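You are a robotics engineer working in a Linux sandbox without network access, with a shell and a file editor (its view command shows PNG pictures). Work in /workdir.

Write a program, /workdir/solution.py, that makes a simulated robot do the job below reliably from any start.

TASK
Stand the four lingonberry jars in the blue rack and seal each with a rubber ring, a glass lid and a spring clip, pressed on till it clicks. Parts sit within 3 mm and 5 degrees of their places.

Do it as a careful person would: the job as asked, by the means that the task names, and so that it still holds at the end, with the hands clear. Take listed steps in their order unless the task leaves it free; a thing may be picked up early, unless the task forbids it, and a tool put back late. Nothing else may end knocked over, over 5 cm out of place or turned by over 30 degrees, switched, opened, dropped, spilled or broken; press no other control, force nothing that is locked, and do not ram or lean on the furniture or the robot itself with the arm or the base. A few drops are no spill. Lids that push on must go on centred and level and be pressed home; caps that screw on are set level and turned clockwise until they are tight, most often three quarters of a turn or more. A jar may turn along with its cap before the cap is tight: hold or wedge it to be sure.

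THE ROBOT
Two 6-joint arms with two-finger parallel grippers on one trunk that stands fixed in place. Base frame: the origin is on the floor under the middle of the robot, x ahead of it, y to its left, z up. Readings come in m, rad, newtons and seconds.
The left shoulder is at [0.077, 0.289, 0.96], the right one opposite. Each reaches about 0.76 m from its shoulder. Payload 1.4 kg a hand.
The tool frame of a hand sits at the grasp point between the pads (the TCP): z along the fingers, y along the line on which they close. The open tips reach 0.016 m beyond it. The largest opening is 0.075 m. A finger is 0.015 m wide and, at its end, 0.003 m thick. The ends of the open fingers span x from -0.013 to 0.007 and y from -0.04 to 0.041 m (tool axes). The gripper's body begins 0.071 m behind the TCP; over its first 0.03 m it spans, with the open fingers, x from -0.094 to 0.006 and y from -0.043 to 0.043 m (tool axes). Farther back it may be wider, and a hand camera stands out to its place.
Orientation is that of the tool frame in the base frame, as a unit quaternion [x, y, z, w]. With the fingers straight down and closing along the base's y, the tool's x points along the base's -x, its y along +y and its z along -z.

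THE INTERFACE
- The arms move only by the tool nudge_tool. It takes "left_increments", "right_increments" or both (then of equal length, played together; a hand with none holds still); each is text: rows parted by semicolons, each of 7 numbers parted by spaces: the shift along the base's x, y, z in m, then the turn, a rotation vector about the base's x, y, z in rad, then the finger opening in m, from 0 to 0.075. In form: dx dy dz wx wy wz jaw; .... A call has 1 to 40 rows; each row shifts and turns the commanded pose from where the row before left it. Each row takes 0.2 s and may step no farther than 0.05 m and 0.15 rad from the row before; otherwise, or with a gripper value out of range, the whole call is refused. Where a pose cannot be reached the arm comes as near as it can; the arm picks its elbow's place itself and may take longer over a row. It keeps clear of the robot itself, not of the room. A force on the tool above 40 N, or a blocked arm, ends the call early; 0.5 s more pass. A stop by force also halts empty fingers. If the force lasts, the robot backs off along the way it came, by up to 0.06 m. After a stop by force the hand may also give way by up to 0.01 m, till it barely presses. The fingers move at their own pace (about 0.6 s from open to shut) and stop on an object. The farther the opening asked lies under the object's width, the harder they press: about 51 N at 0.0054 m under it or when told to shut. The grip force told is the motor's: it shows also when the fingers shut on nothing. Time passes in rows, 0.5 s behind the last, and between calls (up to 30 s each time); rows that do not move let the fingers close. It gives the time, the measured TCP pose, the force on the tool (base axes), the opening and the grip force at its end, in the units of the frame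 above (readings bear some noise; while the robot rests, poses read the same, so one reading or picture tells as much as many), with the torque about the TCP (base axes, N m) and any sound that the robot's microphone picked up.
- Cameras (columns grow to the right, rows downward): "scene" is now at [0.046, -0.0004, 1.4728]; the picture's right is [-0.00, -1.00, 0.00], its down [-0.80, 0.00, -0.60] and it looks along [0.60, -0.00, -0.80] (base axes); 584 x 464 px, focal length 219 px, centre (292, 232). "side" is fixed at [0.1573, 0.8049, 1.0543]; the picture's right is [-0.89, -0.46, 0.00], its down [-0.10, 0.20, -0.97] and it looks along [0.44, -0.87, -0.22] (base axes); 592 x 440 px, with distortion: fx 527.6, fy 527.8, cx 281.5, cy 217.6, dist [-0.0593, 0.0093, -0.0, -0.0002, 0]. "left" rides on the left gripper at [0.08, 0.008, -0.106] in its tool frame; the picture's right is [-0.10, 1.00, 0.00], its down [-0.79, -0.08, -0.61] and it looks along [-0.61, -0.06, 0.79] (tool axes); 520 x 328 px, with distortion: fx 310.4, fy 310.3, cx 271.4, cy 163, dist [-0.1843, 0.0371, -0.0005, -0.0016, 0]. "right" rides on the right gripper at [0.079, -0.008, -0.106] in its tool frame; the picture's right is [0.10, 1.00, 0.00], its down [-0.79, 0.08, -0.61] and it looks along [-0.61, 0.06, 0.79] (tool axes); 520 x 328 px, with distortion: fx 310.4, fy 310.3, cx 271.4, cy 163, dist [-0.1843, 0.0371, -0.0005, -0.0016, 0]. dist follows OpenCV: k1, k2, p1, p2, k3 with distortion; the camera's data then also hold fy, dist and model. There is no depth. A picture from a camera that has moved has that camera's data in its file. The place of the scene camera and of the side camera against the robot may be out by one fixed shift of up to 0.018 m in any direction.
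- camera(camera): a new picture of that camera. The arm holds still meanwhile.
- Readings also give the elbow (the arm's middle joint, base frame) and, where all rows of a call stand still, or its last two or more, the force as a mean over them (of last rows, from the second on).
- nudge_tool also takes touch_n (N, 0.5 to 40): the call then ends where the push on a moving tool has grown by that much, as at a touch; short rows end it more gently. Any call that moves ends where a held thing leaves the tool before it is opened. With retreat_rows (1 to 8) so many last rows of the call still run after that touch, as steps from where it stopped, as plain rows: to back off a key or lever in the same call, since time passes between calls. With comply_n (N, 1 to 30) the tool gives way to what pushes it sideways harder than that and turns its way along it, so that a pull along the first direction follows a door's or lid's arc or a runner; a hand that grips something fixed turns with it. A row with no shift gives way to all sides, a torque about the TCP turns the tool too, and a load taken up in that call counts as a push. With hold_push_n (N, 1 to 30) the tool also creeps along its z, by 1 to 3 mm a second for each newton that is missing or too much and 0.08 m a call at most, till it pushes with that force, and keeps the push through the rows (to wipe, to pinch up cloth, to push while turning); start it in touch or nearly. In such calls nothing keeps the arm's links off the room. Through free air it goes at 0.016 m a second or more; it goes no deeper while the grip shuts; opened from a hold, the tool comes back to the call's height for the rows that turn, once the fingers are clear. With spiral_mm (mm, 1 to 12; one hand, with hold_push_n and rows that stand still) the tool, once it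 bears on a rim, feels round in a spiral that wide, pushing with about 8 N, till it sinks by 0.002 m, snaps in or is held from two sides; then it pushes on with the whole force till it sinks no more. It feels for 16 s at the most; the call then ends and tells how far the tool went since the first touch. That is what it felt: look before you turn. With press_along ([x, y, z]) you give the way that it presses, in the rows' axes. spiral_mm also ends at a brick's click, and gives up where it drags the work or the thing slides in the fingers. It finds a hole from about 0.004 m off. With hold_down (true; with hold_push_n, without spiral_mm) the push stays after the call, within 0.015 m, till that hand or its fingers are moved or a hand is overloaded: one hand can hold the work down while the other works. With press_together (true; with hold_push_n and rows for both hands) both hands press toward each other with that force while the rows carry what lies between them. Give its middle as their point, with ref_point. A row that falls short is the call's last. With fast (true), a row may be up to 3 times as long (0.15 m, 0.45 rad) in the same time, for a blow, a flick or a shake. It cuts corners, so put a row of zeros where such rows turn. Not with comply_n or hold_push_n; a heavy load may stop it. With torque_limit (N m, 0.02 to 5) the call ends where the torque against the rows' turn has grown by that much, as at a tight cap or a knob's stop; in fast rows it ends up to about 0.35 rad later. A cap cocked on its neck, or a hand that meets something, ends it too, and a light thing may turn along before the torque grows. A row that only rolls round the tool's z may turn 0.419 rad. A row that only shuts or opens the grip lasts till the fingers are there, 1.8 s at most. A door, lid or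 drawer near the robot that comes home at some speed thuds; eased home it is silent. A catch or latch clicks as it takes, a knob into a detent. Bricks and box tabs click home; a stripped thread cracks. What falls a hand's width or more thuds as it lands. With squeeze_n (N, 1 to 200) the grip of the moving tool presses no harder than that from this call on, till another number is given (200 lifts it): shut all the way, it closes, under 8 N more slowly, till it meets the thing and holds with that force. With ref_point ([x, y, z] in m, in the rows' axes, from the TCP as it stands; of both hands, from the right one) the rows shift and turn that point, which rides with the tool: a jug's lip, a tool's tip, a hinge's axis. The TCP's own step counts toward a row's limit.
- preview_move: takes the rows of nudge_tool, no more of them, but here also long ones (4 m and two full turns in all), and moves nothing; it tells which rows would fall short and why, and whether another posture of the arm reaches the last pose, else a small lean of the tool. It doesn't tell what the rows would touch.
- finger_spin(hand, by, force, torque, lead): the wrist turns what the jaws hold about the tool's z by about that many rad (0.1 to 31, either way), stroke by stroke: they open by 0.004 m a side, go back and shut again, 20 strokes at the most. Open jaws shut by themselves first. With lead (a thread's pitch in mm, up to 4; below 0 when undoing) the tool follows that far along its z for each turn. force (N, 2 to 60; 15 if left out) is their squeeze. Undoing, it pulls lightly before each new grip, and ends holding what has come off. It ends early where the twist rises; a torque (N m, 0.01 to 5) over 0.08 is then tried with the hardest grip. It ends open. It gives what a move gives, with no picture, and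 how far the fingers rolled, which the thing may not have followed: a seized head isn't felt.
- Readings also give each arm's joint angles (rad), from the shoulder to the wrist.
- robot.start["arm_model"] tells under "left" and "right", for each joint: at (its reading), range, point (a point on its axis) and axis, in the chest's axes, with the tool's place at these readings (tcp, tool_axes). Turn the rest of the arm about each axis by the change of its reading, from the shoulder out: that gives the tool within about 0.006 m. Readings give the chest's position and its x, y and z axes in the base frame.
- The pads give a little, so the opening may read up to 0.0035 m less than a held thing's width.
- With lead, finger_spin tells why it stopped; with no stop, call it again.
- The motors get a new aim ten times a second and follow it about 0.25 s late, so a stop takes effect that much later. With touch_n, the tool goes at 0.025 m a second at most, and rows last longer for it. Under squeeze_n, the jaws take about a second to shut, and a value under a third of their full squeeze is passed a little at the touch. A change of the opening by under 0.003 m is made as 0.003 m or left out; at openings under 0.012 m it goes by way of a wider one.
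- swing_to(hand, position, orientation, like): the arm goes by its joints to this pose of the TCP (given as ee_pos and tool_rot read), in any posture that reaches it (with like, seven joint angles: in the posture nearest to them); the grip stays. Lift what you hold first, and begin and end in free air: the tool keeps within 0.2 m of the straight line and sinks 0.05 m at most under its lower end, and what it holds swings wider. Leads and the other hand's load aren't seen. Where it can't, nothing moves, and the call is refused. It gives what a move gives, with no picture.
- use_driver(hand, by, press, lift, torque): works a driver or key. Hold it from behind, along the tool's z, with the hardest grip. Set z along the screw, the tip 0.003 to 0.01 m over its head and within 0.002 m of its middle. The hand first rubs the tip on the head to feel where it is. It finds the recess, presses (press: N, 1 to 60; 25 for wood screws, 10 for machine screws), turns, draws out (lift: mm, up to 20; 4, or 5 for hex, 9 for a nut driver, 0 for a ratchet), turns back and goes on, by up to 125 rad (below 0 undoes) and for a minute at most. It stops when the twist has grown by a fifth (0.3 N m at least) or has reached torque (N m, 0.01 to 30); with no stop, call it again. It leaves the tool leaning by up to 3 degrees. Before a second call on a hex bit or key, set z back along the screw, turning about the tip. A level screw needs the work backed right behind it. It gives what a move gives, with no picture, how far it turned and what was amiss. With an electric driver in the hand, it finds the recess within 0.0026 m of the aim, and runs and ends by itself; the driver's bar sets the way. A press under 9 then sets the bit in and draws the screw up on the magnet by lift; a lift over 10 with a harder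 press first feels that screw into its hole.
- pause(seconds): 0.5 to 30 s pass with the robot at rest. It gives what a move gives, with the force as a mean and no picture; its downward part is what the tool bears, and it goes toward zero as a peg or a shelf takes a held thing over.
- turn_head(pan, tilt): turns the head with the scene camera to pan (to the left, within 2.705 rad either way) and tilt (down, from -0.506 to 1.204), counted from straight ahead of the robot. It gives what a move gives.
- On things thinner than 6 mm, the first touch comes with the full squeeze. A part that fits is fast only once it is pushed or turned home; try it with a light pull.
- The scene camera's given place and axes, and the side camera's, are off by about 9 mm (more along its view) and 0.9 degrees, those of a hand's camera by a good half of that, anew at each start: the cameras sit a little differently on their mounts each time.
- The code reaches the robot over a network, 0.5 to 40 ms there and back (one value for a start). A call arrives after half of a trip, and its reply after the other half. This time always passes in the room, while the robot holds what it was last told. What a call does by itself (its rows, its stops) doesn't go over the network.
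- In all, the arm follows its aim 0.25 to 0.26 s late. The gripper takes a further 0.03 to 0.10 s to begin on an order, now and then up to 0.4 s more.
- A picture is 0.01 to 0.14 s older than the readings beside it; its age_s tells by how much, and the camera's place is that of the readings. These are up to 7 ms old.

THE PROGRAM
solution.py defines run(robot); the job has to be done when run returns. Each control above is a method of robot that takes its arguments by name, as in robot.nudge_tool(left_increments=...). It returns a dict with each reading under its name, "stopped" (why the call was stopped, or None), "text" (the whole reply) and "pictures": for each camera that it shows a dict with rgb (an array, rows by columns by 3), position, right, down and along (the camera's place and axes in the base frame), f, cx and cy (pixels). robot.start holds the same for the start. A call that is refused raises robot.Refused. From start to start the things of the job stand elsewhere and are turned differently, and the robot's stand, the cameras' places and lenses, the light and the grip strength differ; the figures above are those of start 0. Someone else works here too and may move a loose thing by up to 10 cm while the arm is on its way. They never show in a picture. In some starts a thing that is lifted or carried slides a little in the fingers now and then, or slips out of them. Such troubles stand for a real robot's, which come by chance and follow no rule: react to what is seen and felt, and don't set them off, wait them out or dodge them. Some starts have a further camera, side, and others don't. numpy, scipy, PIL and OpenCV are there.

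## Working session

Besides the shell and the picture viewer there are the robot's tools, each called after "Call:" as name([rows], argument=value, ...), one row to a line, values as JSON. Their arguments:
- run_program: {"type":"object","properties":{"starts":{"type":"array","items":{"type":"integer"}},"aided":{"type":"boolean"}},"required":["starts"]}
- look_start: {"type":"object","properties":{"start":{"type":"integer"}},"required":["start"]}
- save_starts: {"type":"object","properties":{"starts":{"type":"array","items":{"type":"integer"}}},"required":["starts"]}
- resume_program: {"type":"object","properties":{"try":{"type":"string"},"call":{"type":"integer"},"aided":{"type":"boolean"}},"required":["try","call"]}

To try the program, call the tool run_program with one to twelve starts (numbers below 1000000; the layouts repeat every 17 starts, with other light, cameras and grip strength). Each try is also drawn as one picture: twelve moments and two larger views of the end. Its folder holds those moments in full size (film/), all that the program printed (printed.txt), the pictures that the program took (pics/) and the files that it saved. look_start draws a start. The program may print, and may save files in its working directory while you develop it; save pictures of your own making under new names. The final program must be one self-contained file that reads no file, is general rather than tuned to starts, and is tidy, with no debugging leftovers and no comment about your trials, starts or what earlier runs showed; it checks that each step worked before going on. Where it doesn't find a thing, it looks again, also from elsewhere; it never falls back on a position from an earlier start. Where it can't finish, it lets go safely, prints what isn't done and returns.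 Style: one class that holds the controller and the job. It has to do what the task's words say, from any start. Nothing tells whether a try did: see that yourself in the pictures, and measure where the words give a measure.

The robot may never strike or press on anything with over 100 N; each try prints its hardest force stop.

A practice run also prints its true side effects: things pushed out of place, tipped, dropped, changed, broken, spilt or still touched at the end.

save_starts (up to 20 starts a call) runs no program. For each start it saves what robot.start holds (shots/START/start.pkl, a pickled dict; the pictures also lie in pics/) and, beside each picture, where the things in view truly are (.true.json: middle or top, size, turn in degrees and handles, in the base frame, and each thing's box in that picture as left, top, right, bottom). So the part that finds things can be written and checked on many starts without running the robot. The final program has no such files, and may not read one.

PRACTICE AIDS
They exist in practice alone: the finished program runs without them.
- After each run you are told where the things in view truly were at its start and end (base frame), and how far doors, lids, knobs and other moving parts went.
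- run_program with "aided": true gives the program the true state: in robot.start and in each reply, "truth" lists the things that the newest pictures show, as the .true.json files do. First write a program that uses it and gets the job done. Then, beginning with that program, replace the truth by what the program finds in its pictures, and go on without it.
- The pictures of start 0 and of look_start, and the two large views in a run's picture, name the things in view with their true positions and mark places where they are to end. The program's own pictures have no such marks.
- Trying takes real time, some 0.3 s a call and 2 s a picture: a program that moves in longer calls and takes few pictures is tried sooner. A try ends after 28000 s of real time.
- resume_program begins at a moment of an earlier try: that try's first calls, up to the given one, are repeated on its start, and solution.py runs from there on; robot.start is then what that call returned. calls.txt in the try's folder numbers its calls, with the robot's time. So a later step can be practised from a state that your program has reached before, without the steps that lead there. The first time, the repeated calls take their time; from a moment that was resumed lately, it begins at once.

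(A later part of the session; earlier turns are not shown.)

Call:
run_program(starts=[4200,4201,4202,4203,4204,4205,4206,4207,4208,4209,4210,4211])

```text
start 4200: the program ran to its end; ended at 1101 s after 698 calls; force stops 0; side effects: none; picture: runs/101_start4200/film.png
truly, at the start (base frame, m): preserving rack middle [0.395, -0.014, 0.759], turned -100.0 degrees; lingonberry jar middle [0.47, 0.406, 0.786], turned -69.0 degrees; rubber ring middle [0.46, 0.18, 0.767], turned -90.0 degrees; glass lid middle [0.499, 0.248, 0.756], turned 28.0 degrees; lingonberry jar middle [0.476, -0.397, 0.786], turned 101.0 degrees; rubber ring middle [0.46, -0.2, 0.767], turned -90.0 degrees; glass lid middle [0.496, -0.264, 0.756], turned 50.0 degrees; lingonberry jar middle [0.353, 0.49, 0.768], turned 1.0 degrees; rubber ring middle [0.29, 0.18, 0.767], turned -90.0 degrees; glass lid middle [0.361, 0.161, 0.756], turned 85.0 degrees; lingonberry jar middle [0.272, -0.379, 0.786], turned 162.0 degrees; rubber ring middle [0.29, -0.2, 0.767], turned -90.0 degrees; glass lid middle [0.375, -0.4, 0.756], turned -90.0 degrees; spring clip middle [0.4, 0.286, 0.772], turned 87.0 degrees; spring clip middle [0.381, -0.197, 0.772], turned -65.0 degrees; spring clip middle [0.283, 0.302, 0.772], turned -13.0 degrees
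truly, at the end (base frame, m): preserving rack middle [0.395, -0.014, 0.759], turned -100.0 degrees; lingonberry jar middle [0.355, 0.044, 0.784], turned -126.0 degrees; rubber ring middle [0.454, 0.027, 0.813], turned -84.0 degrees; glass lid middle [0.338, -0.056, 0.821], turned -33.0 degrees; lingonberry jar middle [0.337, -0.055, 0.784], turned 158.0 degrees; rubber ring middle [0.435, -0.072, 0.813], turned -76.0 degrees; glass lid middle [0.356, 0.044, 0.821], turned 125.0 degrees; lingonberry jar middle [0.454, 0.027, 0.784], turned -62.0 degrees; rubber ring middle [0.356, 0.044, 0.813], turned -112.0 degrees; glass lid middle [0.454, 0.026, 0.821], turned 74.0 degrees; lingonberry jar middle [0.435, -0.072, 0.784], turned -99.0 degrees; rubber ring middle [0.338, -0.055, 0.813], turned -83.0 degrees; glass lid middle [0.436, -0.072, 0.821], turned -39.0 degrees; spring clip middle [0.448, 0.031, 0.826], turned 53.0 degrees; spring clip middle [0.342, -0.05, 0.826], turned -41.0 degrees; spring clip middle [0.355, 0.051, 0.826], turned 4.0 degrees
Well 1: jar sealed
Well 2: jar sealed
Well 3: jar sealed
Well 4: jar sealed

start 4201: the program ran to its end; ended at 1261 s after 805 calls; force stops 0; side effects: none; picture: runs/101_start4201/film.png
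truly, at the start (base frame, m): preserving rack middle [0.43, 0.096, 0.759], turned -98.0 degrees; lingonberry jar middle [0.557, 0.508, 0.786], turned -81.0 degrees; rubber ring middle [0.553, 0.289, 0.767], turned -93.0 degrees; glass lid middle [0.539, 0.41, 0.756], turned 178.0 degrees; lingonberry jar middle [0.573, -0.301, 0.786], turned -111.0 degrees; rubber ring middle [0.56, -0.1, 0.767], turned -90.0 degrees; glass lid middle [0.619, -0.207, 0.753], turned 161.0 degrees; lingonberry jar middle [0.358, 0.506, 0.786], turned 0.0 degrees; rubber ring middle [0.383, 0.298, 0.767], turned -93.0 degrees; glass lid middle [0.479, 0.493, 0.756], turned -93.0 degrees; lingonberry jar middle [0.384, -0.411, 0.768], turned -173.0 degrees; rubber ring middle [0.39, -0.1, 0.767], turned -90.0 degrees; glass lid middle [0.475, -0.3, 0.756], turned -90.0 degrees; spring clip middle [0.474, 0.293, 0.772], turned -93.0 degrees; spring clip middle [0.439, -0.212, 0.772], turned 176.0 degrees; spring clip middle [0.354, 0.42, 0.77], turned -73.0 degrees
truly, at the end (base frame, m): preserving rack middle [0.43, 0.096, 0.759], turned -98.0 degrees; lingonberry jar middle [0.487, 0.139, 0.784], turned -111.0 degrees; rubber ring middle [0.472, 0.038, 0.813], turned -133.0 degrees; glass lid middle [0.389, 0.152, 0.821], turned 155.0 degrees; lingonberry jar middle [0.472, 0.039, 0.784], turned -71.0 degrees; rubber ring middle [0.374, 0.053, 0.813], turned -91.0 degrees; glass lid middle [0.473, 0.039, 0.821], turned -154.0 degrees; lingonberry jar middle [0.388, 0.152, 0.784], turned -61.0 degrees; rubber ring middle [0.487, 0.139, 0.813], turned -120.0 degrees; glass lid middle [0.488, 0.139, 0.821], turned -140.0 degrees; lingonberry jar middle [0.374, 0.053, 0.784],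 turned 38.0 degrees; rubber ring middle [0.388, 0.152, 0.813], turned -66.0 degrees; glass lid middle [0.375, 0.053, 0.821], turned -11.0 degrees; spring clip middle [0.394, 0.149, 0.826], turned -119.0 degrees; spring clip middle [0.475, 0.033, 0.826], turned -159.0 degrees; spring clip middle [0.493, 0.135, 0.826], turned -117.0 degrees
the lid is not where it was
the lid is not where it was
Well 1: jar sealed
Well 2: jar sealed
Well 3: jar sealed
Well 4: jar sealed

start 4202: the program ran to its end; ended at 1195 s after 763 calls; force stops 0; side effects: none; picture: runs/101_start4202/film.png
truly, at the start (base frame, m): preserving rack middle [0.401, 0.039, 0.759], turned -87.0 degrees; lingonberry jar middle [0.522, 0.457, 0.776], turned -79.0 degrees; rubber ring middle [0.465, 0.237, 0.767], turned -84.0 degrees; glass lid middle [0.497, 0.327, 0.756], turned 147.0 degrees; lingonberry jar middle [0.451, -0.343, 0.786], turned -88.0 degrees; rubber ring middle [0.444, -0.143, 0.767], turned -88.0 degrees; glass lid middle [0.564, -0.249, 0.746], turned 128.0 degrees; lingonberry jar middle [0.29, 0.437, 0.786], turned 92.0 degrees; rubber ring middle [0.296, 0.22, 0.767], turned -84.0 degrees; glass lid middle [0.382, 0.455, 0.756], turned -149.0 degrees; lingonberry jar middle [0.256, -0.455, 0.768], turned -6.0 degrees; rubber ring middle [0.274, -0.149, 0.767], turned -88.0 degrees; glass lid middle [0.357, -0.362, 0.756], turned 104.0 degrees; spring clip middle [0.387, 0.229, 0.772], turned -84.0 degrees; spring clip middle [0.367, -0.197, 0.772], turned 7.0 degrees; spring clip middle [0.307, 0.334, 0.772], turned 87.0 degrees
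truly, at the end (base frame, m): preserving rack middle [0.401, 0.039, 0.759], turned -87.0 degrees; lingonberry jar middle [0.455, -0.009, 0.784], turned -109.0 degrees; rubber ring middle [0.449, 0.093, 0.813], turned -103.0 degrees; glass lid middle [0.449, 0.092, 0.821], turned 114.0 degrees; lingonberry jar middle [0.355, -0.014, 0.784], turned -38.0 degrees; rubber ring middle [0.355, -0.014, 0.813], turned -69.0 degrees; glass lid middle [0.355, -0.015, 0.821], turned 166.0 degrees; lingonberry jar middle [0.449, 0.093, 0.784], turned -3.0 degrees; rubber ring middle [0.349, 0.085, 0.813], turned -83.0 degrees; glass lid middle [0.349, 0.085, 0.821], turned 145.0 degrees; lingonberry jar middle [0.349, 0.086, 0.784], turned 65.0 degrees; rubber ring middle [0.454, -0.009, 0.813], turned -45.0 degrees; glass lid middle [0.454, -0.008, 0.821], turned 152.0 degrees; spring clip middle [0.355, 0.084, 0.826], turned -109.0 degrees; spring clip middle [0.452, -0.003, 0.826], turned 26.0 degrees; spring clip middle [0.447, 0.099, 0.826], turned 18.0 degrees
the jar is not where it was
Well 1: jar sealed
Well 2: jar sealed
Well 3: jar sealed
Well 4: jar sealed

start 4203: the program ran to its end; ended at 1147 s after 731 calls; force stops 0; side effects: none; picture: runs/101_start4203/film.png
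truly, at the start (base frame, m): preserving rack middle [0.392, -0.046, 0.759], turned -90.0 degrees; lingonberry jar middle [0.577, 0.333, 0.768], turned -89.0 degrees; rubber ring middle [0.46, 0.13, 0.767], turned -90.0 degrees; glass lid middle [0.517, 0.169, 0.754], turned -93.0 degrees; lingonberry jar middle [0.378, -0.377, 0.786], turned -88.0 degrees; rubber ring middle [0.463, -0.257, 0.767], turned -89.0 degrees; glass lid middle [0.495, -0.374, 0.756], turned 70.0 degrees; lingonberry jar middle [0.29, 0.368, 0.786], turned 150.0 degrees; rubber ring middle [0.29, 0.13, 0.767], turned -90.0 degrees; glass lid middle [0.263, 0.251, 0.756], turned 130.0 degrees; lingonberry jar middle [0.269, -0.493, 0.786], turned 31.0 degrees; rubber ring middle [0.293, -0.26, 0.767], turned -89.0 degrees; glass lid middle [0.53, -0.458, 0.753], turned 17.0 degrees; spring clip middle [0.382, 0.13, 0.772], turned -90.0 degrees; spring clip middle [0.437, -0.463, 0.772], turned -151.0 degrees; spring clip middle [0.372, 0.237, 0.772], turned -136.0 degrees
truly, at the end (base frame, m): preserving rack middle [0.392, -0.046, 0.759], turned -90.0 degrees; lingonberry jar middle [0.443, 0.004, 0.784], turned -155.0 degrees; rubber ring middle [0.443, 0.004, 0.813], turned -86.0 degrees; glass lid middle [0.443, 0.004, 0.821], turned -128.0 degrees; lingonberry jar middle [0.442, -0.096, 0.784], turned -45.0 degrees; rubber ring middle [0.344, -0.096, 0.813], turned -65.0 degrees; glass lid middle [0.344, -0.095, 0.821], turned 101.0 degrees; lingonberry jar middle [0.341, 0.005, 0.784], turned 87.0 degrees; rubber ring middle [0.443, -0.095, 0.813], turned -99.0 degrees; glass lid middle [0.342, 0.004, 0.821], turned 156.0 degrees; lingonberry jar middle [0.343, -0.096,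 0.784], turned 142.0 degrees; rubber ring middle [0.341, 0.005, 0.813], turned -53.0 degrees; glass lid middle [0.443, -0.095, 0.821], turned 52.0 degrees; spring clip middle [0.348, 0.003, 0.826], turned -109.0 degrees; spring clip middle [0.449, -0.097, 0.826], turned -100.0 degrees; spring clip middle [0.445, -0.002, 0.826], turned -163.0 degrees
Well 1: jar sealed
Well 2: jar sealed
Well 3: jar sealed
Well 4: jar sealed

start 4204: the program ran to its end; ended at 1227 s after 787 calls; force stops 0; side effects: none; picture: runs/101_start4204/film.png
truly, at the start (base frame, m): preserving rack middle [0.268, -0.004, 0.759], turned -93.0 degrees; lingonberry jar middle [0.49, 0.381, 0.781], turned 136.0 degrees; rubber ring middle [0.421, 0.188, 0.767], turned -90.0 degrees; glass lid middle [0.448, 0.28, 0.756], turned -141.0 degrees; lingonberry jar middle [0.526, -0.393, 0.768], turned -97.0 degrees; rubber ring middle [0.41, -0.2, 0.767], turned -90.0 degrees; glass lid middle [0.365, -0.308, 0.756], turned 81.0 degrees; lingonberry jar middle [0.285, 0.372, 0.786], turned -179.0 degrees; rubber ring middle [0.251, 0.186, 0.767], turned -90.0 degrees; glass lid middle [0.367, 0.393, 0.756], turned -101.0 degrees; lingonberry jar middle [0.279, -0.441, 0.786], turned 178.0 degrees; rubber ring middle [0.24, -0.2, 0.767], turned -90.0 degrees; glass lid middle [0.371, -0.417, 0.756], turned 93.0 degrees; spring clip middle [0.343, 0.187, 0.772], turned -90.0 degrees; spring clip middle [0.331, -0.197, 0.772], turned -65.0 degrees; spring clip middle [0.252, 0.269, 0.772], turned 68.0 degrees
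truly, at the end (base frame, m): preserving rack middle [0.268, -0.004, 0.759], turned -93.0 degrees; lingonberry jar middle [0.322, 0.043, 0.784], turned 95.0 degrees; rubber ring middle [0.216, -0.052, 0.813], turned -93.0 degrees; glass lid middle [0.316, -0.056, 0.821], turned 167.0 degrees; lingonberry jar middle [0.316, -0.056, 0.784], turned -70.0 degrees; rubber ring middle [0.221, 0.048, 0.813], turned -54.0 degrees; glass lid middle [0.216, -0.052, 0.821], turned 81.0 degrees; lingonberry jar middle [0.221, 0.048, 0.784], turned 134.0 degrees; rubber ring middle [0.322, 0.043, 0.813], turned -80.0 degrees; glass lid middle [0.322, 0.043, 0.821], turned -149.0 degrees; lingonberry jar middle [0.216, -0.052, 0.784], turned -134.0 degrees; rubber ring middle [0.316, -0.056, 0.813], turned -101.0 degrees; glass lid middle [0.221, 0.048, 0.821], turned -165.0 degrees; spring clip middle [0.328, 0.041, 0.826], turned -112.0 degrees; spring clip middle [0.321, -0.051, 0.826], turned -41.0 degrees; spring clip middle [0.215, 0.046, 0.826], turned 107.0 degrees
Well 1: jar sealed
Well 2: jar sealed
Well 3: jar sealed
Well 4: jar sealed

start 4205: the program ran to its end; ended at 1311 s after 810 calls; force stops 0; side effects: none; picture: runs/101_start4205/film.png
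truly, at the start (base frame, m): preserving rack middle [0.425, -0.11, 0.759], turned 82.0 degrees; lingonberry jar middle [0.602, 0.298, 0.776], turned -112.0 degrees; rubber ring middle [0.504, 0.114, 0.767], turned -84.0 degrees; glass lid middle [0.517, 0.202, 0.756], turned 169.0 degrees; lingonberry jar middle [0.494, -0.5, 0.786], turned -90.0 degrees; rubber ring middle [0.492, -0.3, 0.767], turned -90.0 degrees; glass lid middle [0.407, -0.402, 0.756], turned 53.0 degrees; lingonberry jar middle [0.314, 0.296, 0.786], turned -84.0 degrees; rubber ring middle [0.335, 0.097, 0.767], turned -84.0 degrees; glass lid middle [0.399, 0.304, 0.756], turned -84.0 degrees; lingonberry jar middle [0.28, -0.615, 0.768], turned -6.0 degrees; rubber ring middle [0.322, -0.302, 0.767], turned -90.0 degrees; glass lid middle [0.409, -0.501, 0.756], turned -90.0 degrees; spring clip middle [0.426, 0.106, 0.772], turned -84.0 degrees; spring clip middle [0.596, -0.445, 0.762], turned -85.0 degrees; spring clip middle [0.328, 0.202, 0.772], turned -34.0 degrees
truly, at the end (base frame, m): preserving rack middle [0.425, -0.11, 0.759], turned 82.0 degrees; lingonberry jar middle [0.368, -0.153, 0.784], turned -167.0 degrees; rubber ring middle [0.383, -0.053, 0.813], turned -152.0 degrees; glass lid middle [0.383, -0.054, 0.821], turned 134.0 degrees; lingonberry jar middle [0.468, -0.167, 0.784], turned -44.0 degrees; rubber ring middle [0.468, -0.167, 0.813], turned -51.0 degrees; glass lid middle [0.469, -0.166, 0.821], turned 104.0 degrees; lingonberry jar middle [0.382, -0.053, 0.784], turned -102.0 degrees; rubber ring middle [0.482, -0.068, 0.813], turned -103.0 degrees; glass lid middle [0.482, -0.068, 0.821], turned -125.0 degrees; lingonberry jar middle [0.481,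 -0.068, 0.784], turned 126.0 degrees; rubber ring middle [0.368, -0.153, 0.813], turned -43.0 degrees; glass lid middle [0.368, -0.153, 0.821], turned -31.0 degrees; spring clip middle [0.488, -0.07, 0.826], turned -104.0 degrees; spring clip middle [0.374, -0.149, 0.826], turned -56.0 degrees; spring clip middle [0.387, -0.048, 0.826], turned -45.0 degrees
Well 1: jar sealed
Well 2: jar sealed
Well 3: jar sealed
Well 4: jar sealed

start 4206: the program ran to its end; ended at 1146 s after 738 calls; force stops 0; side effects: none; picture: runs/101_start4206/film.png
truly, at the start (base frame, m): preserving rack middle [0.443, 0.04, 0.759], turned 80.0 degrees; lingonberry jar middle [0.671, 0.453, 0.768], turned -88.0 degrees; rubber ring middle [0.56, 0.23, 0.767], turned -90.0 degrees; glass lid middle [0.582, 0.334, 0.756], turned -78.0 degrees; lingonberry jar middle [0.655, -0.254, 0.776], turned 142.0 degrees; rubber ring middle [0.56, -0.15, 0.767], turned -90.0 degrees; glass lid middle [0.552, -0.207, 0.756], turned 55.0 degrees; lingonberry jar middle [0.39, 0.43, 0.786], turned -90.0 degrees; rubber ring middle [0.39, 0.23, 0.767], turned -90.0 degrees; glass lid middle [0.48, 0.477, 0.756], turned 147.0 degrees; lingonberry jar middle [0.348, -0.379, 0.786], turned -6.0 degrees; rubber ring middle [0.39, -0.15, 0.767], turned -90.0 degrees; glass lid middle [0.475, -0.35, 0.756], turned -90.0 degrees; spring clip middle [0.482, 0.23, 0.772], turned -90.0 degrees; spring clip middle [0.577, -0.358, 0.772], turned -63.0 degrees; spring clip middle [0.456, 0.34, 0.772], turned 169.0 degrees
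truly, at the end (base frame, m): preserving rack middle [0.443, 0.04, 0.759], turned 80.0 degrees; lingonberry jar middle [0.403, 0.097, 0.784], turned -112.0 degrees; rubber ring middle [0.501, 0.081, 0.813], turned -165.0 degrees; glass lid middle [0.501, 0.08, 0.821], turned -109.0 degrees; lingonberry jar middle [0.501, 0.081, 0.784], turned 178.0 degrees; rubber ring middle [0.484, -0.018, 0.813], turned -126.0 degrees; glass lid middle [0.485, -0.018, 0.821], turned 18.0 degrees; lingonberry jar middle [0.386, 0.0, 0.784], turned -153.0 degrees; rubber ring middle [0.403, 0.098, 0.813], turned -119.0 degrees; glass lid middle [0.404, 0.097, 0.821], turned 48.0 degrees; lingonberry jar middle [0.484, -0.017, 0.784], turned 43.0 degrees; rubber ring middle [0.386, 0.0, 0.813], turned -81.0 degrees; glass lid middle [0.386, 0.001, 0.821], turned -42.0 degrees; spring clip middle [0.507, 0.079, 0.826], turned -108.0 degrees; spring clip middle [0.488, -0.012, 0.826], turned -36.0 degrees; spring clip middle [0.398, 0.093, 0.826], turned 132.0 degrees
Well 1: jar sealed
Well 2: jar sealed
Well 3: jar sealed
Well 4: jar sealed

start 4207: the program ran to its end; ended at 1136 s after 731 calls; force stops 0; side effects: none; picture: runs/101_start4207/film.png
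truly, at the start (base frame, m): preserving rack middle [0.389, -0.016, 0.759], turned -85.0 degrees; lingonberry jar middle [0.486, 0.386, 0.786], turned -54.0 degrees; rubber ring middle [0.46, 0.18, 0.767], turned -90.0 degrees; glass lid middle [0.442, 0.301, 0.756], turned 8.0 degrees; lingonberry jar middle [0.559, -0.409, 0.776], turned -148.0 degrees; rubber ring middle [0.441, -0.203, 0.767], turned -87.0 degrees; glass lid middle [0.478, -0.304, 0.756], turned -110.0 degrees; lingonberry jar middle [0.258, 0.407, 0.786], turned 179.0 degrees; rubber ring middle [0.29, 0.18, 0.767], turned -90.0 degrees; glass lid middle [0.369, 0.431, 0.755], turned -68.0 degrees; lingonberry jar middle [0.27, -0.448, 0.786], turned 83.0 degrees; rubber ring middle [0.272, -0.213, 0.767], turned -87.0 degrees; glass lid middle [0.368, -0.408, 0.756], turned -87.0 degrees; spring clip middle [0.38, 0.214, 0.772], turned -96.0 degrees; spring clip middle [0.376, -0.301, 0.772], turned 134.0 degrees; spring clip middle [0.243, 0.3, 0.765], turned 15.0 degrees
truly, at the end (base frame, m): preserving rack middle [0.389, -0.016, 0.759], turned -85.0 degrees; lingonberry jar middle [0.344, -0.071, 0.784], turned -119.0 degrees; rubber ring middle [0.434, 0.039, 0.813], turned -122.0 degrees; glass lid middle [0.336, 0.029, 0.821], turned -38.0 degrees; lingonberry jar middle [0.434, 0.039, 0.784], turned -108.0 degrees; rubber ring middle [0.444, -0.061, 0.813], turned -75.0 degrees; glass lid middle [0.444, -0.061, 0.821], turned -78.0 degrees; lingonberry jar middle [0.336, 0.03, 0.784], turned 105.0 degrees; rubber ring middle [0.336, 0.03, 0.813], turned -99.0 degrees; glass lid middle [0.434, 0.039, 0.821], turned -137.0 degrees; lingonberry jar middle [0.444, -0.061, 0.784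], turned 164.0 degrees; rubber ring middle [0.344, -0.071, 0.813], turned -91.0 degrees; glass lid middle [0.343, -0.071, 0.821], turned -15.0 degrees; spring clip middle [0.44, 0.036, 0.826], turned -115.0 degrees; spring clip middle [0.442, -0.068, 0.826], turned 166.0 degrees; spring clip middle [0.34, 0.024, 0.826], turned -146.0 degrees
the lid is not where it was
the clip is not in the hand
Well 1: jar sealed
Well 2: jar sealed
Well 3: jar sealed
Well 4: jar sealed

start 4208: the program ran to its end; ended at 1159 s after 728 calls; force stops 0; side effects: none; picture: runs/101_start4208/film.png
truly, at the start (base frame, m): preserving rack middle [0.476, -0.114, 0.759], turned -95.0 degrees; lingonberry jar middle [0.605, 0.291, 0.786], turned 56.0 degrees; rubber ring middle [0.56, 0.07, 0.767], turned -91.0 degrees; glass lid middle [0.616, 0.168, 0.754], turned -19.0 degrees; lingonberry jar middle [0.635, -0.512, 0.781], turned 87.0 degrees; rubber ring middle [0.551, -0.304, 0.767], turned -87.0 degrees; glass lid middle [0.611, -0.396, 0.754], turned -159.0 degrees; lingonberry jar middle [0.351, 0.315, 0.786], turned 25.0 degrees; rubber ring middle [0.39, 0.073, 0.767], turned -91.0 degrees; glass lid middle [0.478, 0.272, 0.756], turned -91.0 degrees; lingonberry jar middle [0.394, -0.514, 0.786], turned -87.0 degrees; rubber ring middle [0.382, -0.314, 0.767], turned -87.0 degrees; glass lid middle [0.479, -0.509, 0.756], turned -87.0 degrees; spring clip middle [0.482, 0.072, 0.772], turned -91.0 degrees; spring clip middle [0.524, -0.404, 0.772], turned -87.0 degrees; spring clip middle [0.44, 0.165, 0.772], turned -102.0 degrees
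truly, at the end (base frame, m): preserving rack middle [0.476, -0.114, 0.759], turned -95.0 degrees; lingonberry jar middle [0.529, -0.069, 0.784], turned 20.0 degrees; rubber ring middle [0.43, -0.059, 0.813], turned -144.0 degrees; glass lid middle [0.53, -0.069, 0.821], turned -27.0 degrees; lingonberry jar middle [0.421, -0.16, 0.784], turned 130.0 degrees; rubber ring middle [0.42, -0.16, 0.813], turned -61.0 degrees; glass lid middle [0.42, -0.159, 0.821], turned -142.0 degrees; lingonberry jar middle [0.43, -0.059, 0.784], turned -21.0 degrees; rubber ring middle [0.529, -0.069, 0.813], turned -108.0 degrees; glass lid middle [0.431, -0.06, 0.821], turned -117.0 degrees; lingonberry jar middle [0.521, -0.169, 0.784], turned -36.0 degrees; rubber ring middle [0.521, -0.169, 0.813], turned -83.0 degrees; glass lid middle [0.522, -0.169, 0.821], turned -59.0 degrees; spring clip middle [0.437, -0.061, 0.826], turned -107.0 degrees; spring clip middle [0.426, -0.156, 0.826], turned -53.0 degrees; spring clip middle [0.535, -0.073, 0.826], turned -126.0 degrees
the clip is not where it was
Well 1: jar sealed
Well 2: jar sealed
Well 3: jar sealed
Well 4: jar sealed

start 4209: the program ran to its end; ended at 1420 s after 897 calls; force stops 0; side effects: none; picture: runs/101_start4209/film.png
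truly, at the start (base frame, m): preserving rack middle [0.501, -0.092, 0.759], turned -90.0 degrees; lingonberry jar middle [0.6, 0.308, 0.786], turned 125.0 degrees; rubber ring middle [0.561, 0.094, 0.767], turned -92.0 degrees; glass lid middle [0.583, 0.22, 0.756], turned -175.0 degrees; lingonberry jar middle [0.632, -0.501, 0.776], turned 30.0 degrees; rubber ring middle [0.56, -0.3, 0.767], turned -90.0 degrees; glass lid middle [0.525, -0.515, 0.756], turned -146.0 degrees; lingonberry jar middle [0.392, 0.331, 0.786], turned -118.0 degrees; rubber ring middle [0.391, 0.099, 0.767], turned -92.0 degrees; glass lid middle [0.484, 0.31, 0.756], turned 165.0 degrees; lingonberry jar middle [0.391, -0.613, 0.768], turned 9.0 degrees; rubber ring middle [0.39, -0.3, 0.767], turned -90.0 degrees; glass lid middle [0.667, -0.332, 0.746], turned -102.0 degrees; spring clip middle [0.483, 0.096, 0.772], turned -92.0 degrees; spring clip middle [0.541, -0.395, 0.772], turned 105.0 degrees; spring clip middle [0.462, 0.203, 0.772], turned -26.0 degrees
truly, at the end (base frame, m): preserving rack middle [0.501, -0.091, 0.759], turned -91.0 degrees; lingonberry jar middle [0.551, -0.042, 0.784], turned 105.0 degrees; rubber ring middle [0.452, -0.04, 0.813], turned 97.0 degrees; glass lid middle [0.452, -0.041, 0.821], turned 152.0 degrees; lingonberry jar middle [0.55, -0.142, 0.784], turned 66.0 degrees; rubber ring middle [0.552, -0.042, 0.813], turned -31.0 degrees; glass lid middle [0.451, -0.14, 0.821], turned -100.0 degrees; lingonberry jar middle [0.452, -0.04, 0.784], turned -165.0 degrees; rubber ring middle [0.549, -0.142, 0.813], turned -118.0 degrees; glass lid middle [0.552, -0.042, 0.821], turned 128.0 degrees; lingonberry jar middle [0.451, -0.141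, 0.784], turned 172.0 degrees; rubber ring middle [0.45, -0.141, 0.813], turned -75.0 degrees; glass lid middle [0.549, -0.142, 0.821], turned -64.0 degrees; spring clip middle [0.558, -0.044, 0.826], turned -107.0 degrees; spring clip middle [0.545, -0.147, 0.826], turned 135.0 degrees; spring clip middle [0.457, -0.036, 0.826], turned -53.0 degrees
the ring is not where it was
the fingers have missed the ring or its middle
the ring is not where it was
Well 1: jar sealed
Well 2: jar sealed
Well 3: jar sealed
Well 4: jar sealed

start 4210: the program ran to its end; ended at 1133 s after 725 calls; force stops 0; side effects: none; picture: runs/101_start4210/film.png
truly, at the start (base frame, m): preserving rack middle [0.406, -0.072, 0.759], turned -88.0 degrees; lingonberry jar middle [0.573, 0.343, 0.768], turned 89.0 degrees; rubber ring middle [0.46, 0.13, 0.767], turned -90.0 degrees; glass lid middle [0.462, 0.251, 0.756], turned 0.0 degrees; lingonberry jar middle [0.485, -0.449, 0.786], turned 75.0 degrees; rubber ring middle [0.46, -0.25, 0.767], turned -90.0 degrees; glass lid middle [0.477, -0.365, 0.756], turned 1.0 degrees; lingonberry jar middle [0.246, 0.373, 0.786], turned -53.0 degrees; rubber ring middle [0.29, 0.13, 0.767], turned -90.0 degrees; glass lid middle [0.391, 0.347, 0.756], turned 5.0 degrees; lingonberry jar middle [0.257, -0.434, 0.786], turned 99.0 degrees; rubber ring middle [0.29, -0.25, 0.767], turned -90.0 degrees; glass lid middle [0.381, -0.361, 0.756], turned 88.0 degrees; spring clip middle [0.382, 0.13, 0.772], turned -90.0 degrees; spring clip middle [0.381, -0.247, 0.772], turned -65.0 degrees; spring clip middle [0.276, 0.243, 0.772], turned 106.0 degrees
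truly, at the end (base frame, m): preserving rack middle [0.406, -0.072, 0.759], turned -88.0 degrees; lingonberry jar middle [0.454, -0.021, 0.784], turned 60.0 degrees; rubber ring middle [0.355, -0.024, 0.813], turned -113.0 degrees; glass lid middle [0.355, -0.023, 0.821], turned -86.0 degrees; lingonberry jar middle [0.357, -0.124, 0.784], turned 127.0 degrees; rubber ring middle [0.454, -0.021, 0.813], turned -68.0 degrees; glass lid middle [0.357, -0.123, 0.821], turned 41.0 degrees; lingonberry jar middle [0.356, -0.024, 0.784], turned -123.0 degrees; rubber ring middle [0.357, -0.124, 0.813], turned -98.0 degrees; glass lid middle [0.454, -0.02, 0.821], turned -41.0 degrees; lingonberry jar middle [0.458, -0.12, 0.784], turned 160.0 degrees; rubber ring middle [0.459, -0.121, 0.813], turned -104.0 degrees; glass lid middle [0.458, -0.119, 0.821], turned 138.0 degrees; spring clip middle [0.461, -0.023, 0.826], turned -109.0 degrees; spring clip middle [0.361, -0.119, 0.826], turned -43.0 degrees; spring clip middle [0.349, -0.025, 0.826], turned 101.0 degrees
the jar is not in the hand
the lid is not in the hand
the lid is not in the hand
Well 1: jar sealed
Well 2: jar sealed
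Well 3: jar sealed
Well 4: jar sealed

start 4211: the program ran to its end; ended at 1177 s after 746 calls; force stops 0; side effects: none; picture: runs/101_start4211/film.png
truly, at the start (base frame, m): preserving rack middle [0.407, -0.065, 0.759], turned -94.0 degrees; lingonberry jar middle [0.46, 0.33, 0.786], turned -90.0 degrees; rubber ring middle [0.46, 0.13, 0.767], turned -90.0 degrees; glass lid middle [0.572, 0.319, 0.746], turned -94.0 degrees; lingonberry jar middle [0.542, -0.425, 0.776], turned 11.0 degrees; rubber ring middle [0.451, -0.254, 0.767], turned -90.0 degrees; glass lid middle [0.506, -0.339, 0.754], turned 29.0 degrees; lingonberry jar middle [0.277, 0.368, 0.786], turned -161.0 degrees; rubber ring middle [0.29, 0.13, 0.767], turned -90.0 degrees; glass lid middle [0.375, 0.33, 0.756], turned -90.0 degrees; lingonberry jar middle [0.262, -0.429, 0.786], turned -97.0 degrees; rubber ring middle [0.281, -0.253, 0.767], turned -90.0 degrees; glass lid middle [0.398, -0.341, 0.756], turned 8.0 degrees; spring clip middle [0.397, 0.218, 0.772], turned -120.0 degrees; spring clip middle [0.372, -0.251, 0.772], turned -65.0 degrees; spring clip middle [0.233, 0.225, 0.77], turned -165.0 degrees
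truly, at the end (base frame, m): preserving rack middle [0.407, -0.066, 0.759], turned -94.0 degrees; lingonberry jar middle [0.353, -0.111, 0.784], turned -147.0 degrees; rubber ring middle [0.362, -0.011, 0.813], turned -105.0 degrees; glass lid middle [0.354, -0.111, 0.821], turned -150.0 degrees; lingonberry jar middle [0.46, -0.02, 0.784], turned 46.0 degrees; rubber ring middle [0.46, -0.021, 0.813], turned -71.0 degrees; glass lid middle [0.46, -0.02, 0.821], turned 62.0 degrees; lingonberry jar middle [0.362, -0.011, 0.784], turned 106.0 degrees; rubber ring middle [0.353, -0.111, 0.813], turned -123.0 degrees; glass lid middle [0.362, -0.011, 0.821], turned -125.0 degrees; lingonberry jar middle [0.454, -0.119, 0.784], turned -37.0 degrees; rubber ring middle [0.454, -0.119, 0.813], turned -128.0 degrees; glass lid middle [0.454, -0.119, 0.821], turned 57.0 degrees; spring clip middle [0.355, -0.117, 0.826], turned -159.0 degrees; spring clip middle [0.464, -0.015, 0.826], turned -39.0 degrees; spring clip middle [0.357, -0.007, 0.826], turned 48.0 degrees
the lid is not where it was
Well 1: jar sealed
Well 2: jar sealed
Well 3: jar sealed
Well 4: jar sealed
```

```bash
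cd /workdir; cp solution.py old/final_v6.py; cat ends.py; python3 ends.py 101; ls runs/101_start4200 runs/101_start4200/film
```

```text
"""montage of the last hand picture of each try: ends.py RUNPREFIX"""
import sys,glob,cv2,numpy as np,os
I=[]
for d in sum((sorted(glob.glob(f'runs/{p}_start*')) for p in sys.argv[1:]),[]):
    F=[f for f in sorted(glob.glob(d+'/pics/*.png'),key=lambda f:int(os.path.basename(f).split('_')[0])) if 'left' in f or 'right' in f]
    im=cv2.resize(cv2.imread(F[-1]),None,fx=.85,fy=.85,interpolation=cv2.INTER_AREA); t=d[5:]
    cv2.putText(im,t,(3,14),0,.5,(0,0,0),3); cv2.putText(im,t,(3,14),0,.5,(0,255,255),1); I.append(im)
I+=[I[0]*0]*(-len(I)%3)
cv2.imwrite('v/a.png',np.vstack([np.hstack(I[i:i+3]) for i in range(0,len(I),3)]))
runs/101_start4200:
calls.txt
film
film.png
pics
printed.txt
solution.py

runs/101_start4200/film:
00_0s.png
01_35s.png
02_84s.png
03_132s.png
04_197s.png
05_279s.png
06_348s.png
07_478s.png
08_662s.png
09_816s.png
10_955s.png
11_1101s.png
```

View /workdir/v/a.png

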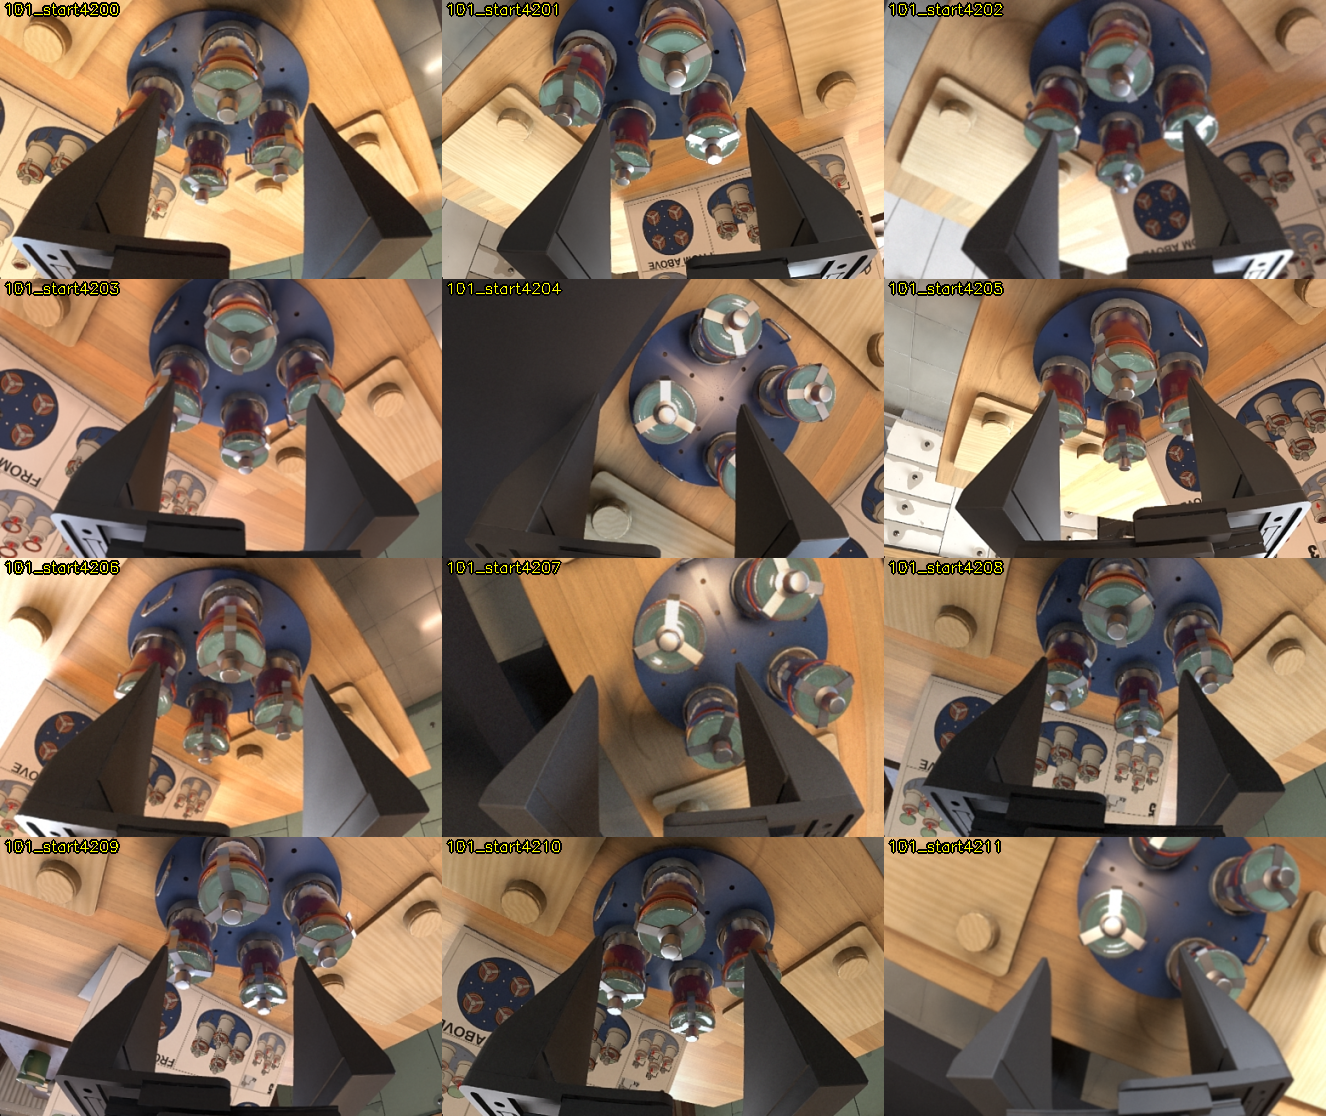

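```bash
cd /workdir && head -3 runs/101_start4200/calls.txt | cut -c1-200; grep -c -i "snap" runs/101_start42*/calls.txt | tr '\n' ' '; python3 - <<'E'
import cv2,glob
im=cv2.imread('runs/101_start4200/film.png'); print(im.shape); print(cv2.imread(sorted(glob.glob('runs/101_start4200/film/*'))[-1]).shape)
E
```

```text
1 0.8 s swing_to
2 3.7 s nudge_tool
3 4.4 s swing_to
runs/101_start4200/calls.txt:0 runs/101_start4201/calls.txt:0 runs/101_start4202/calls.txt:0 runs/101_start4203/calls.txt:0 runs/101_start4204/calls.txt:0 runs/101_start4205/calls.txt:0 runs/101_start4206/calls.txt:0 runs/101_start4207/calls.txt:0 runs/101_start4208/calls.txt:0 runs/101_start4209/calls.txt:0 runs/101_start4210/calls.txt:0 runs/101_start4211/calls.txt:0 (1000, 1280, 3)
(400, 640, 3)
```

View /workdir/runs/101_start4210/film.png

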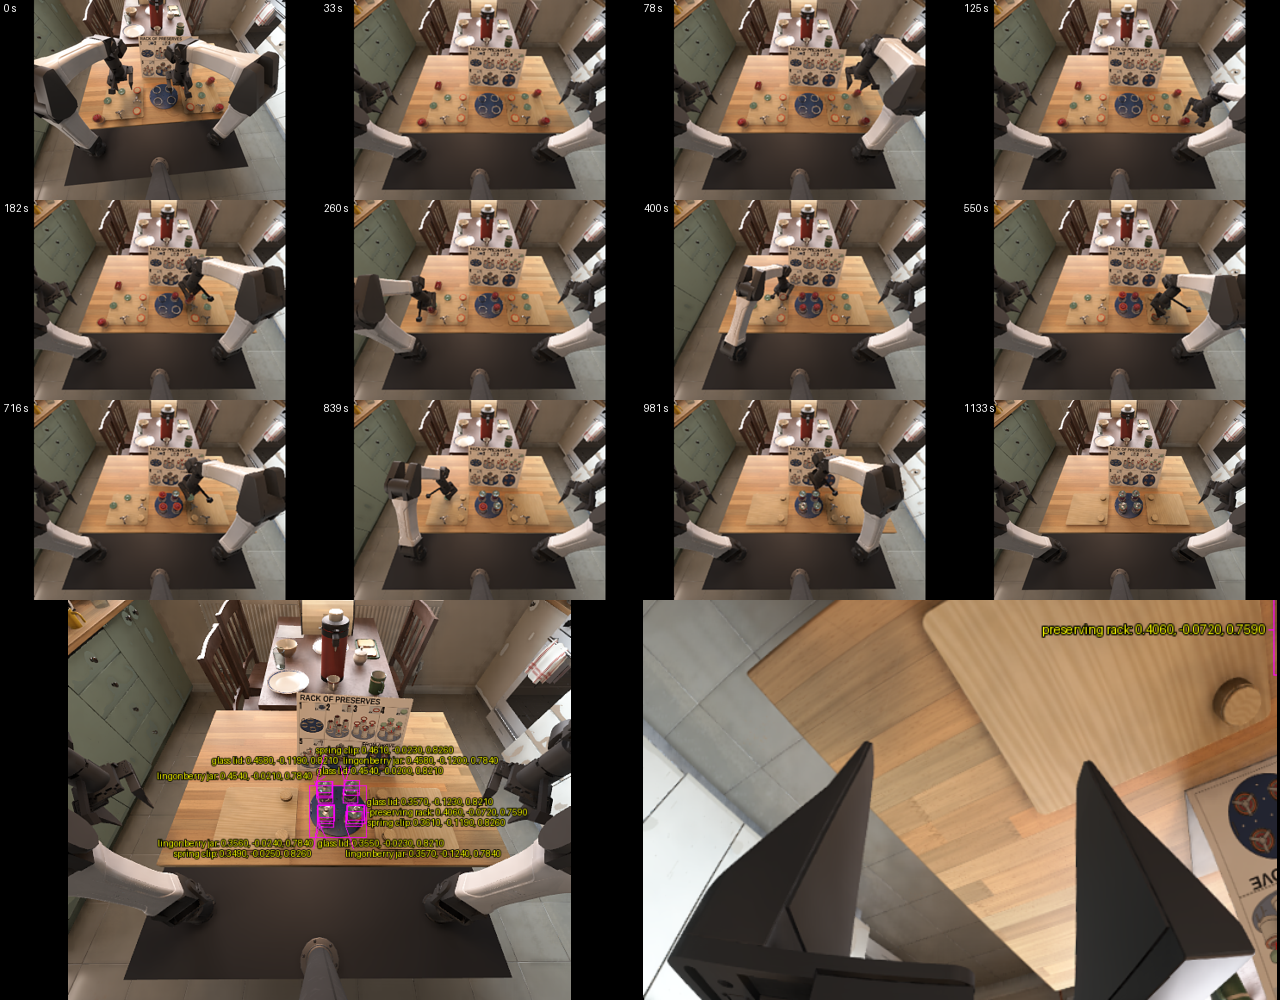

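```bash
cd /workdir && cat > ends2.py <<'E'
import sys,glob,cv2,numpy as np
I=[]
for d in sorted(glob.glob(f'runs/{sys.argv[1]}_start*')):
    im=cv2.imread(sorted(glob.glob(d+'/film/*'))[-1]); f=im.astype(float)
    b=(np.log((f[...,0]+12)/(f[...,2]+12))>.2).astype(np.float32); b[:165]=0; b[300:]=0; b[:,:230]=0; b[:,410:]=0
    y,x=np.unravel_index(cv2.GaussianBlur(b,(0,0),14).argmax(),b.shape)
    c=cv2.resize(im[y-48:y+38,x-43:x+43],None,fx=4,fy=4,interpolation=cv2.INTER_CUBIC); t=d[5:]
    cv2.putText(c,t,(3,14),0,.5,(0,0,0),3); cv2.putText(c,t,(3,14),0,.5,(0,255,255),1); I.append(c)
I+=[I[0]*0]*(-len(I)%4)
cv2.imwrite('v/a.png',np.vstack([np.hstack(I[i:i+4]) for i in range(0,len(I),4)]))
E
python3 ends2.py 101
```

```text
(no output)
```

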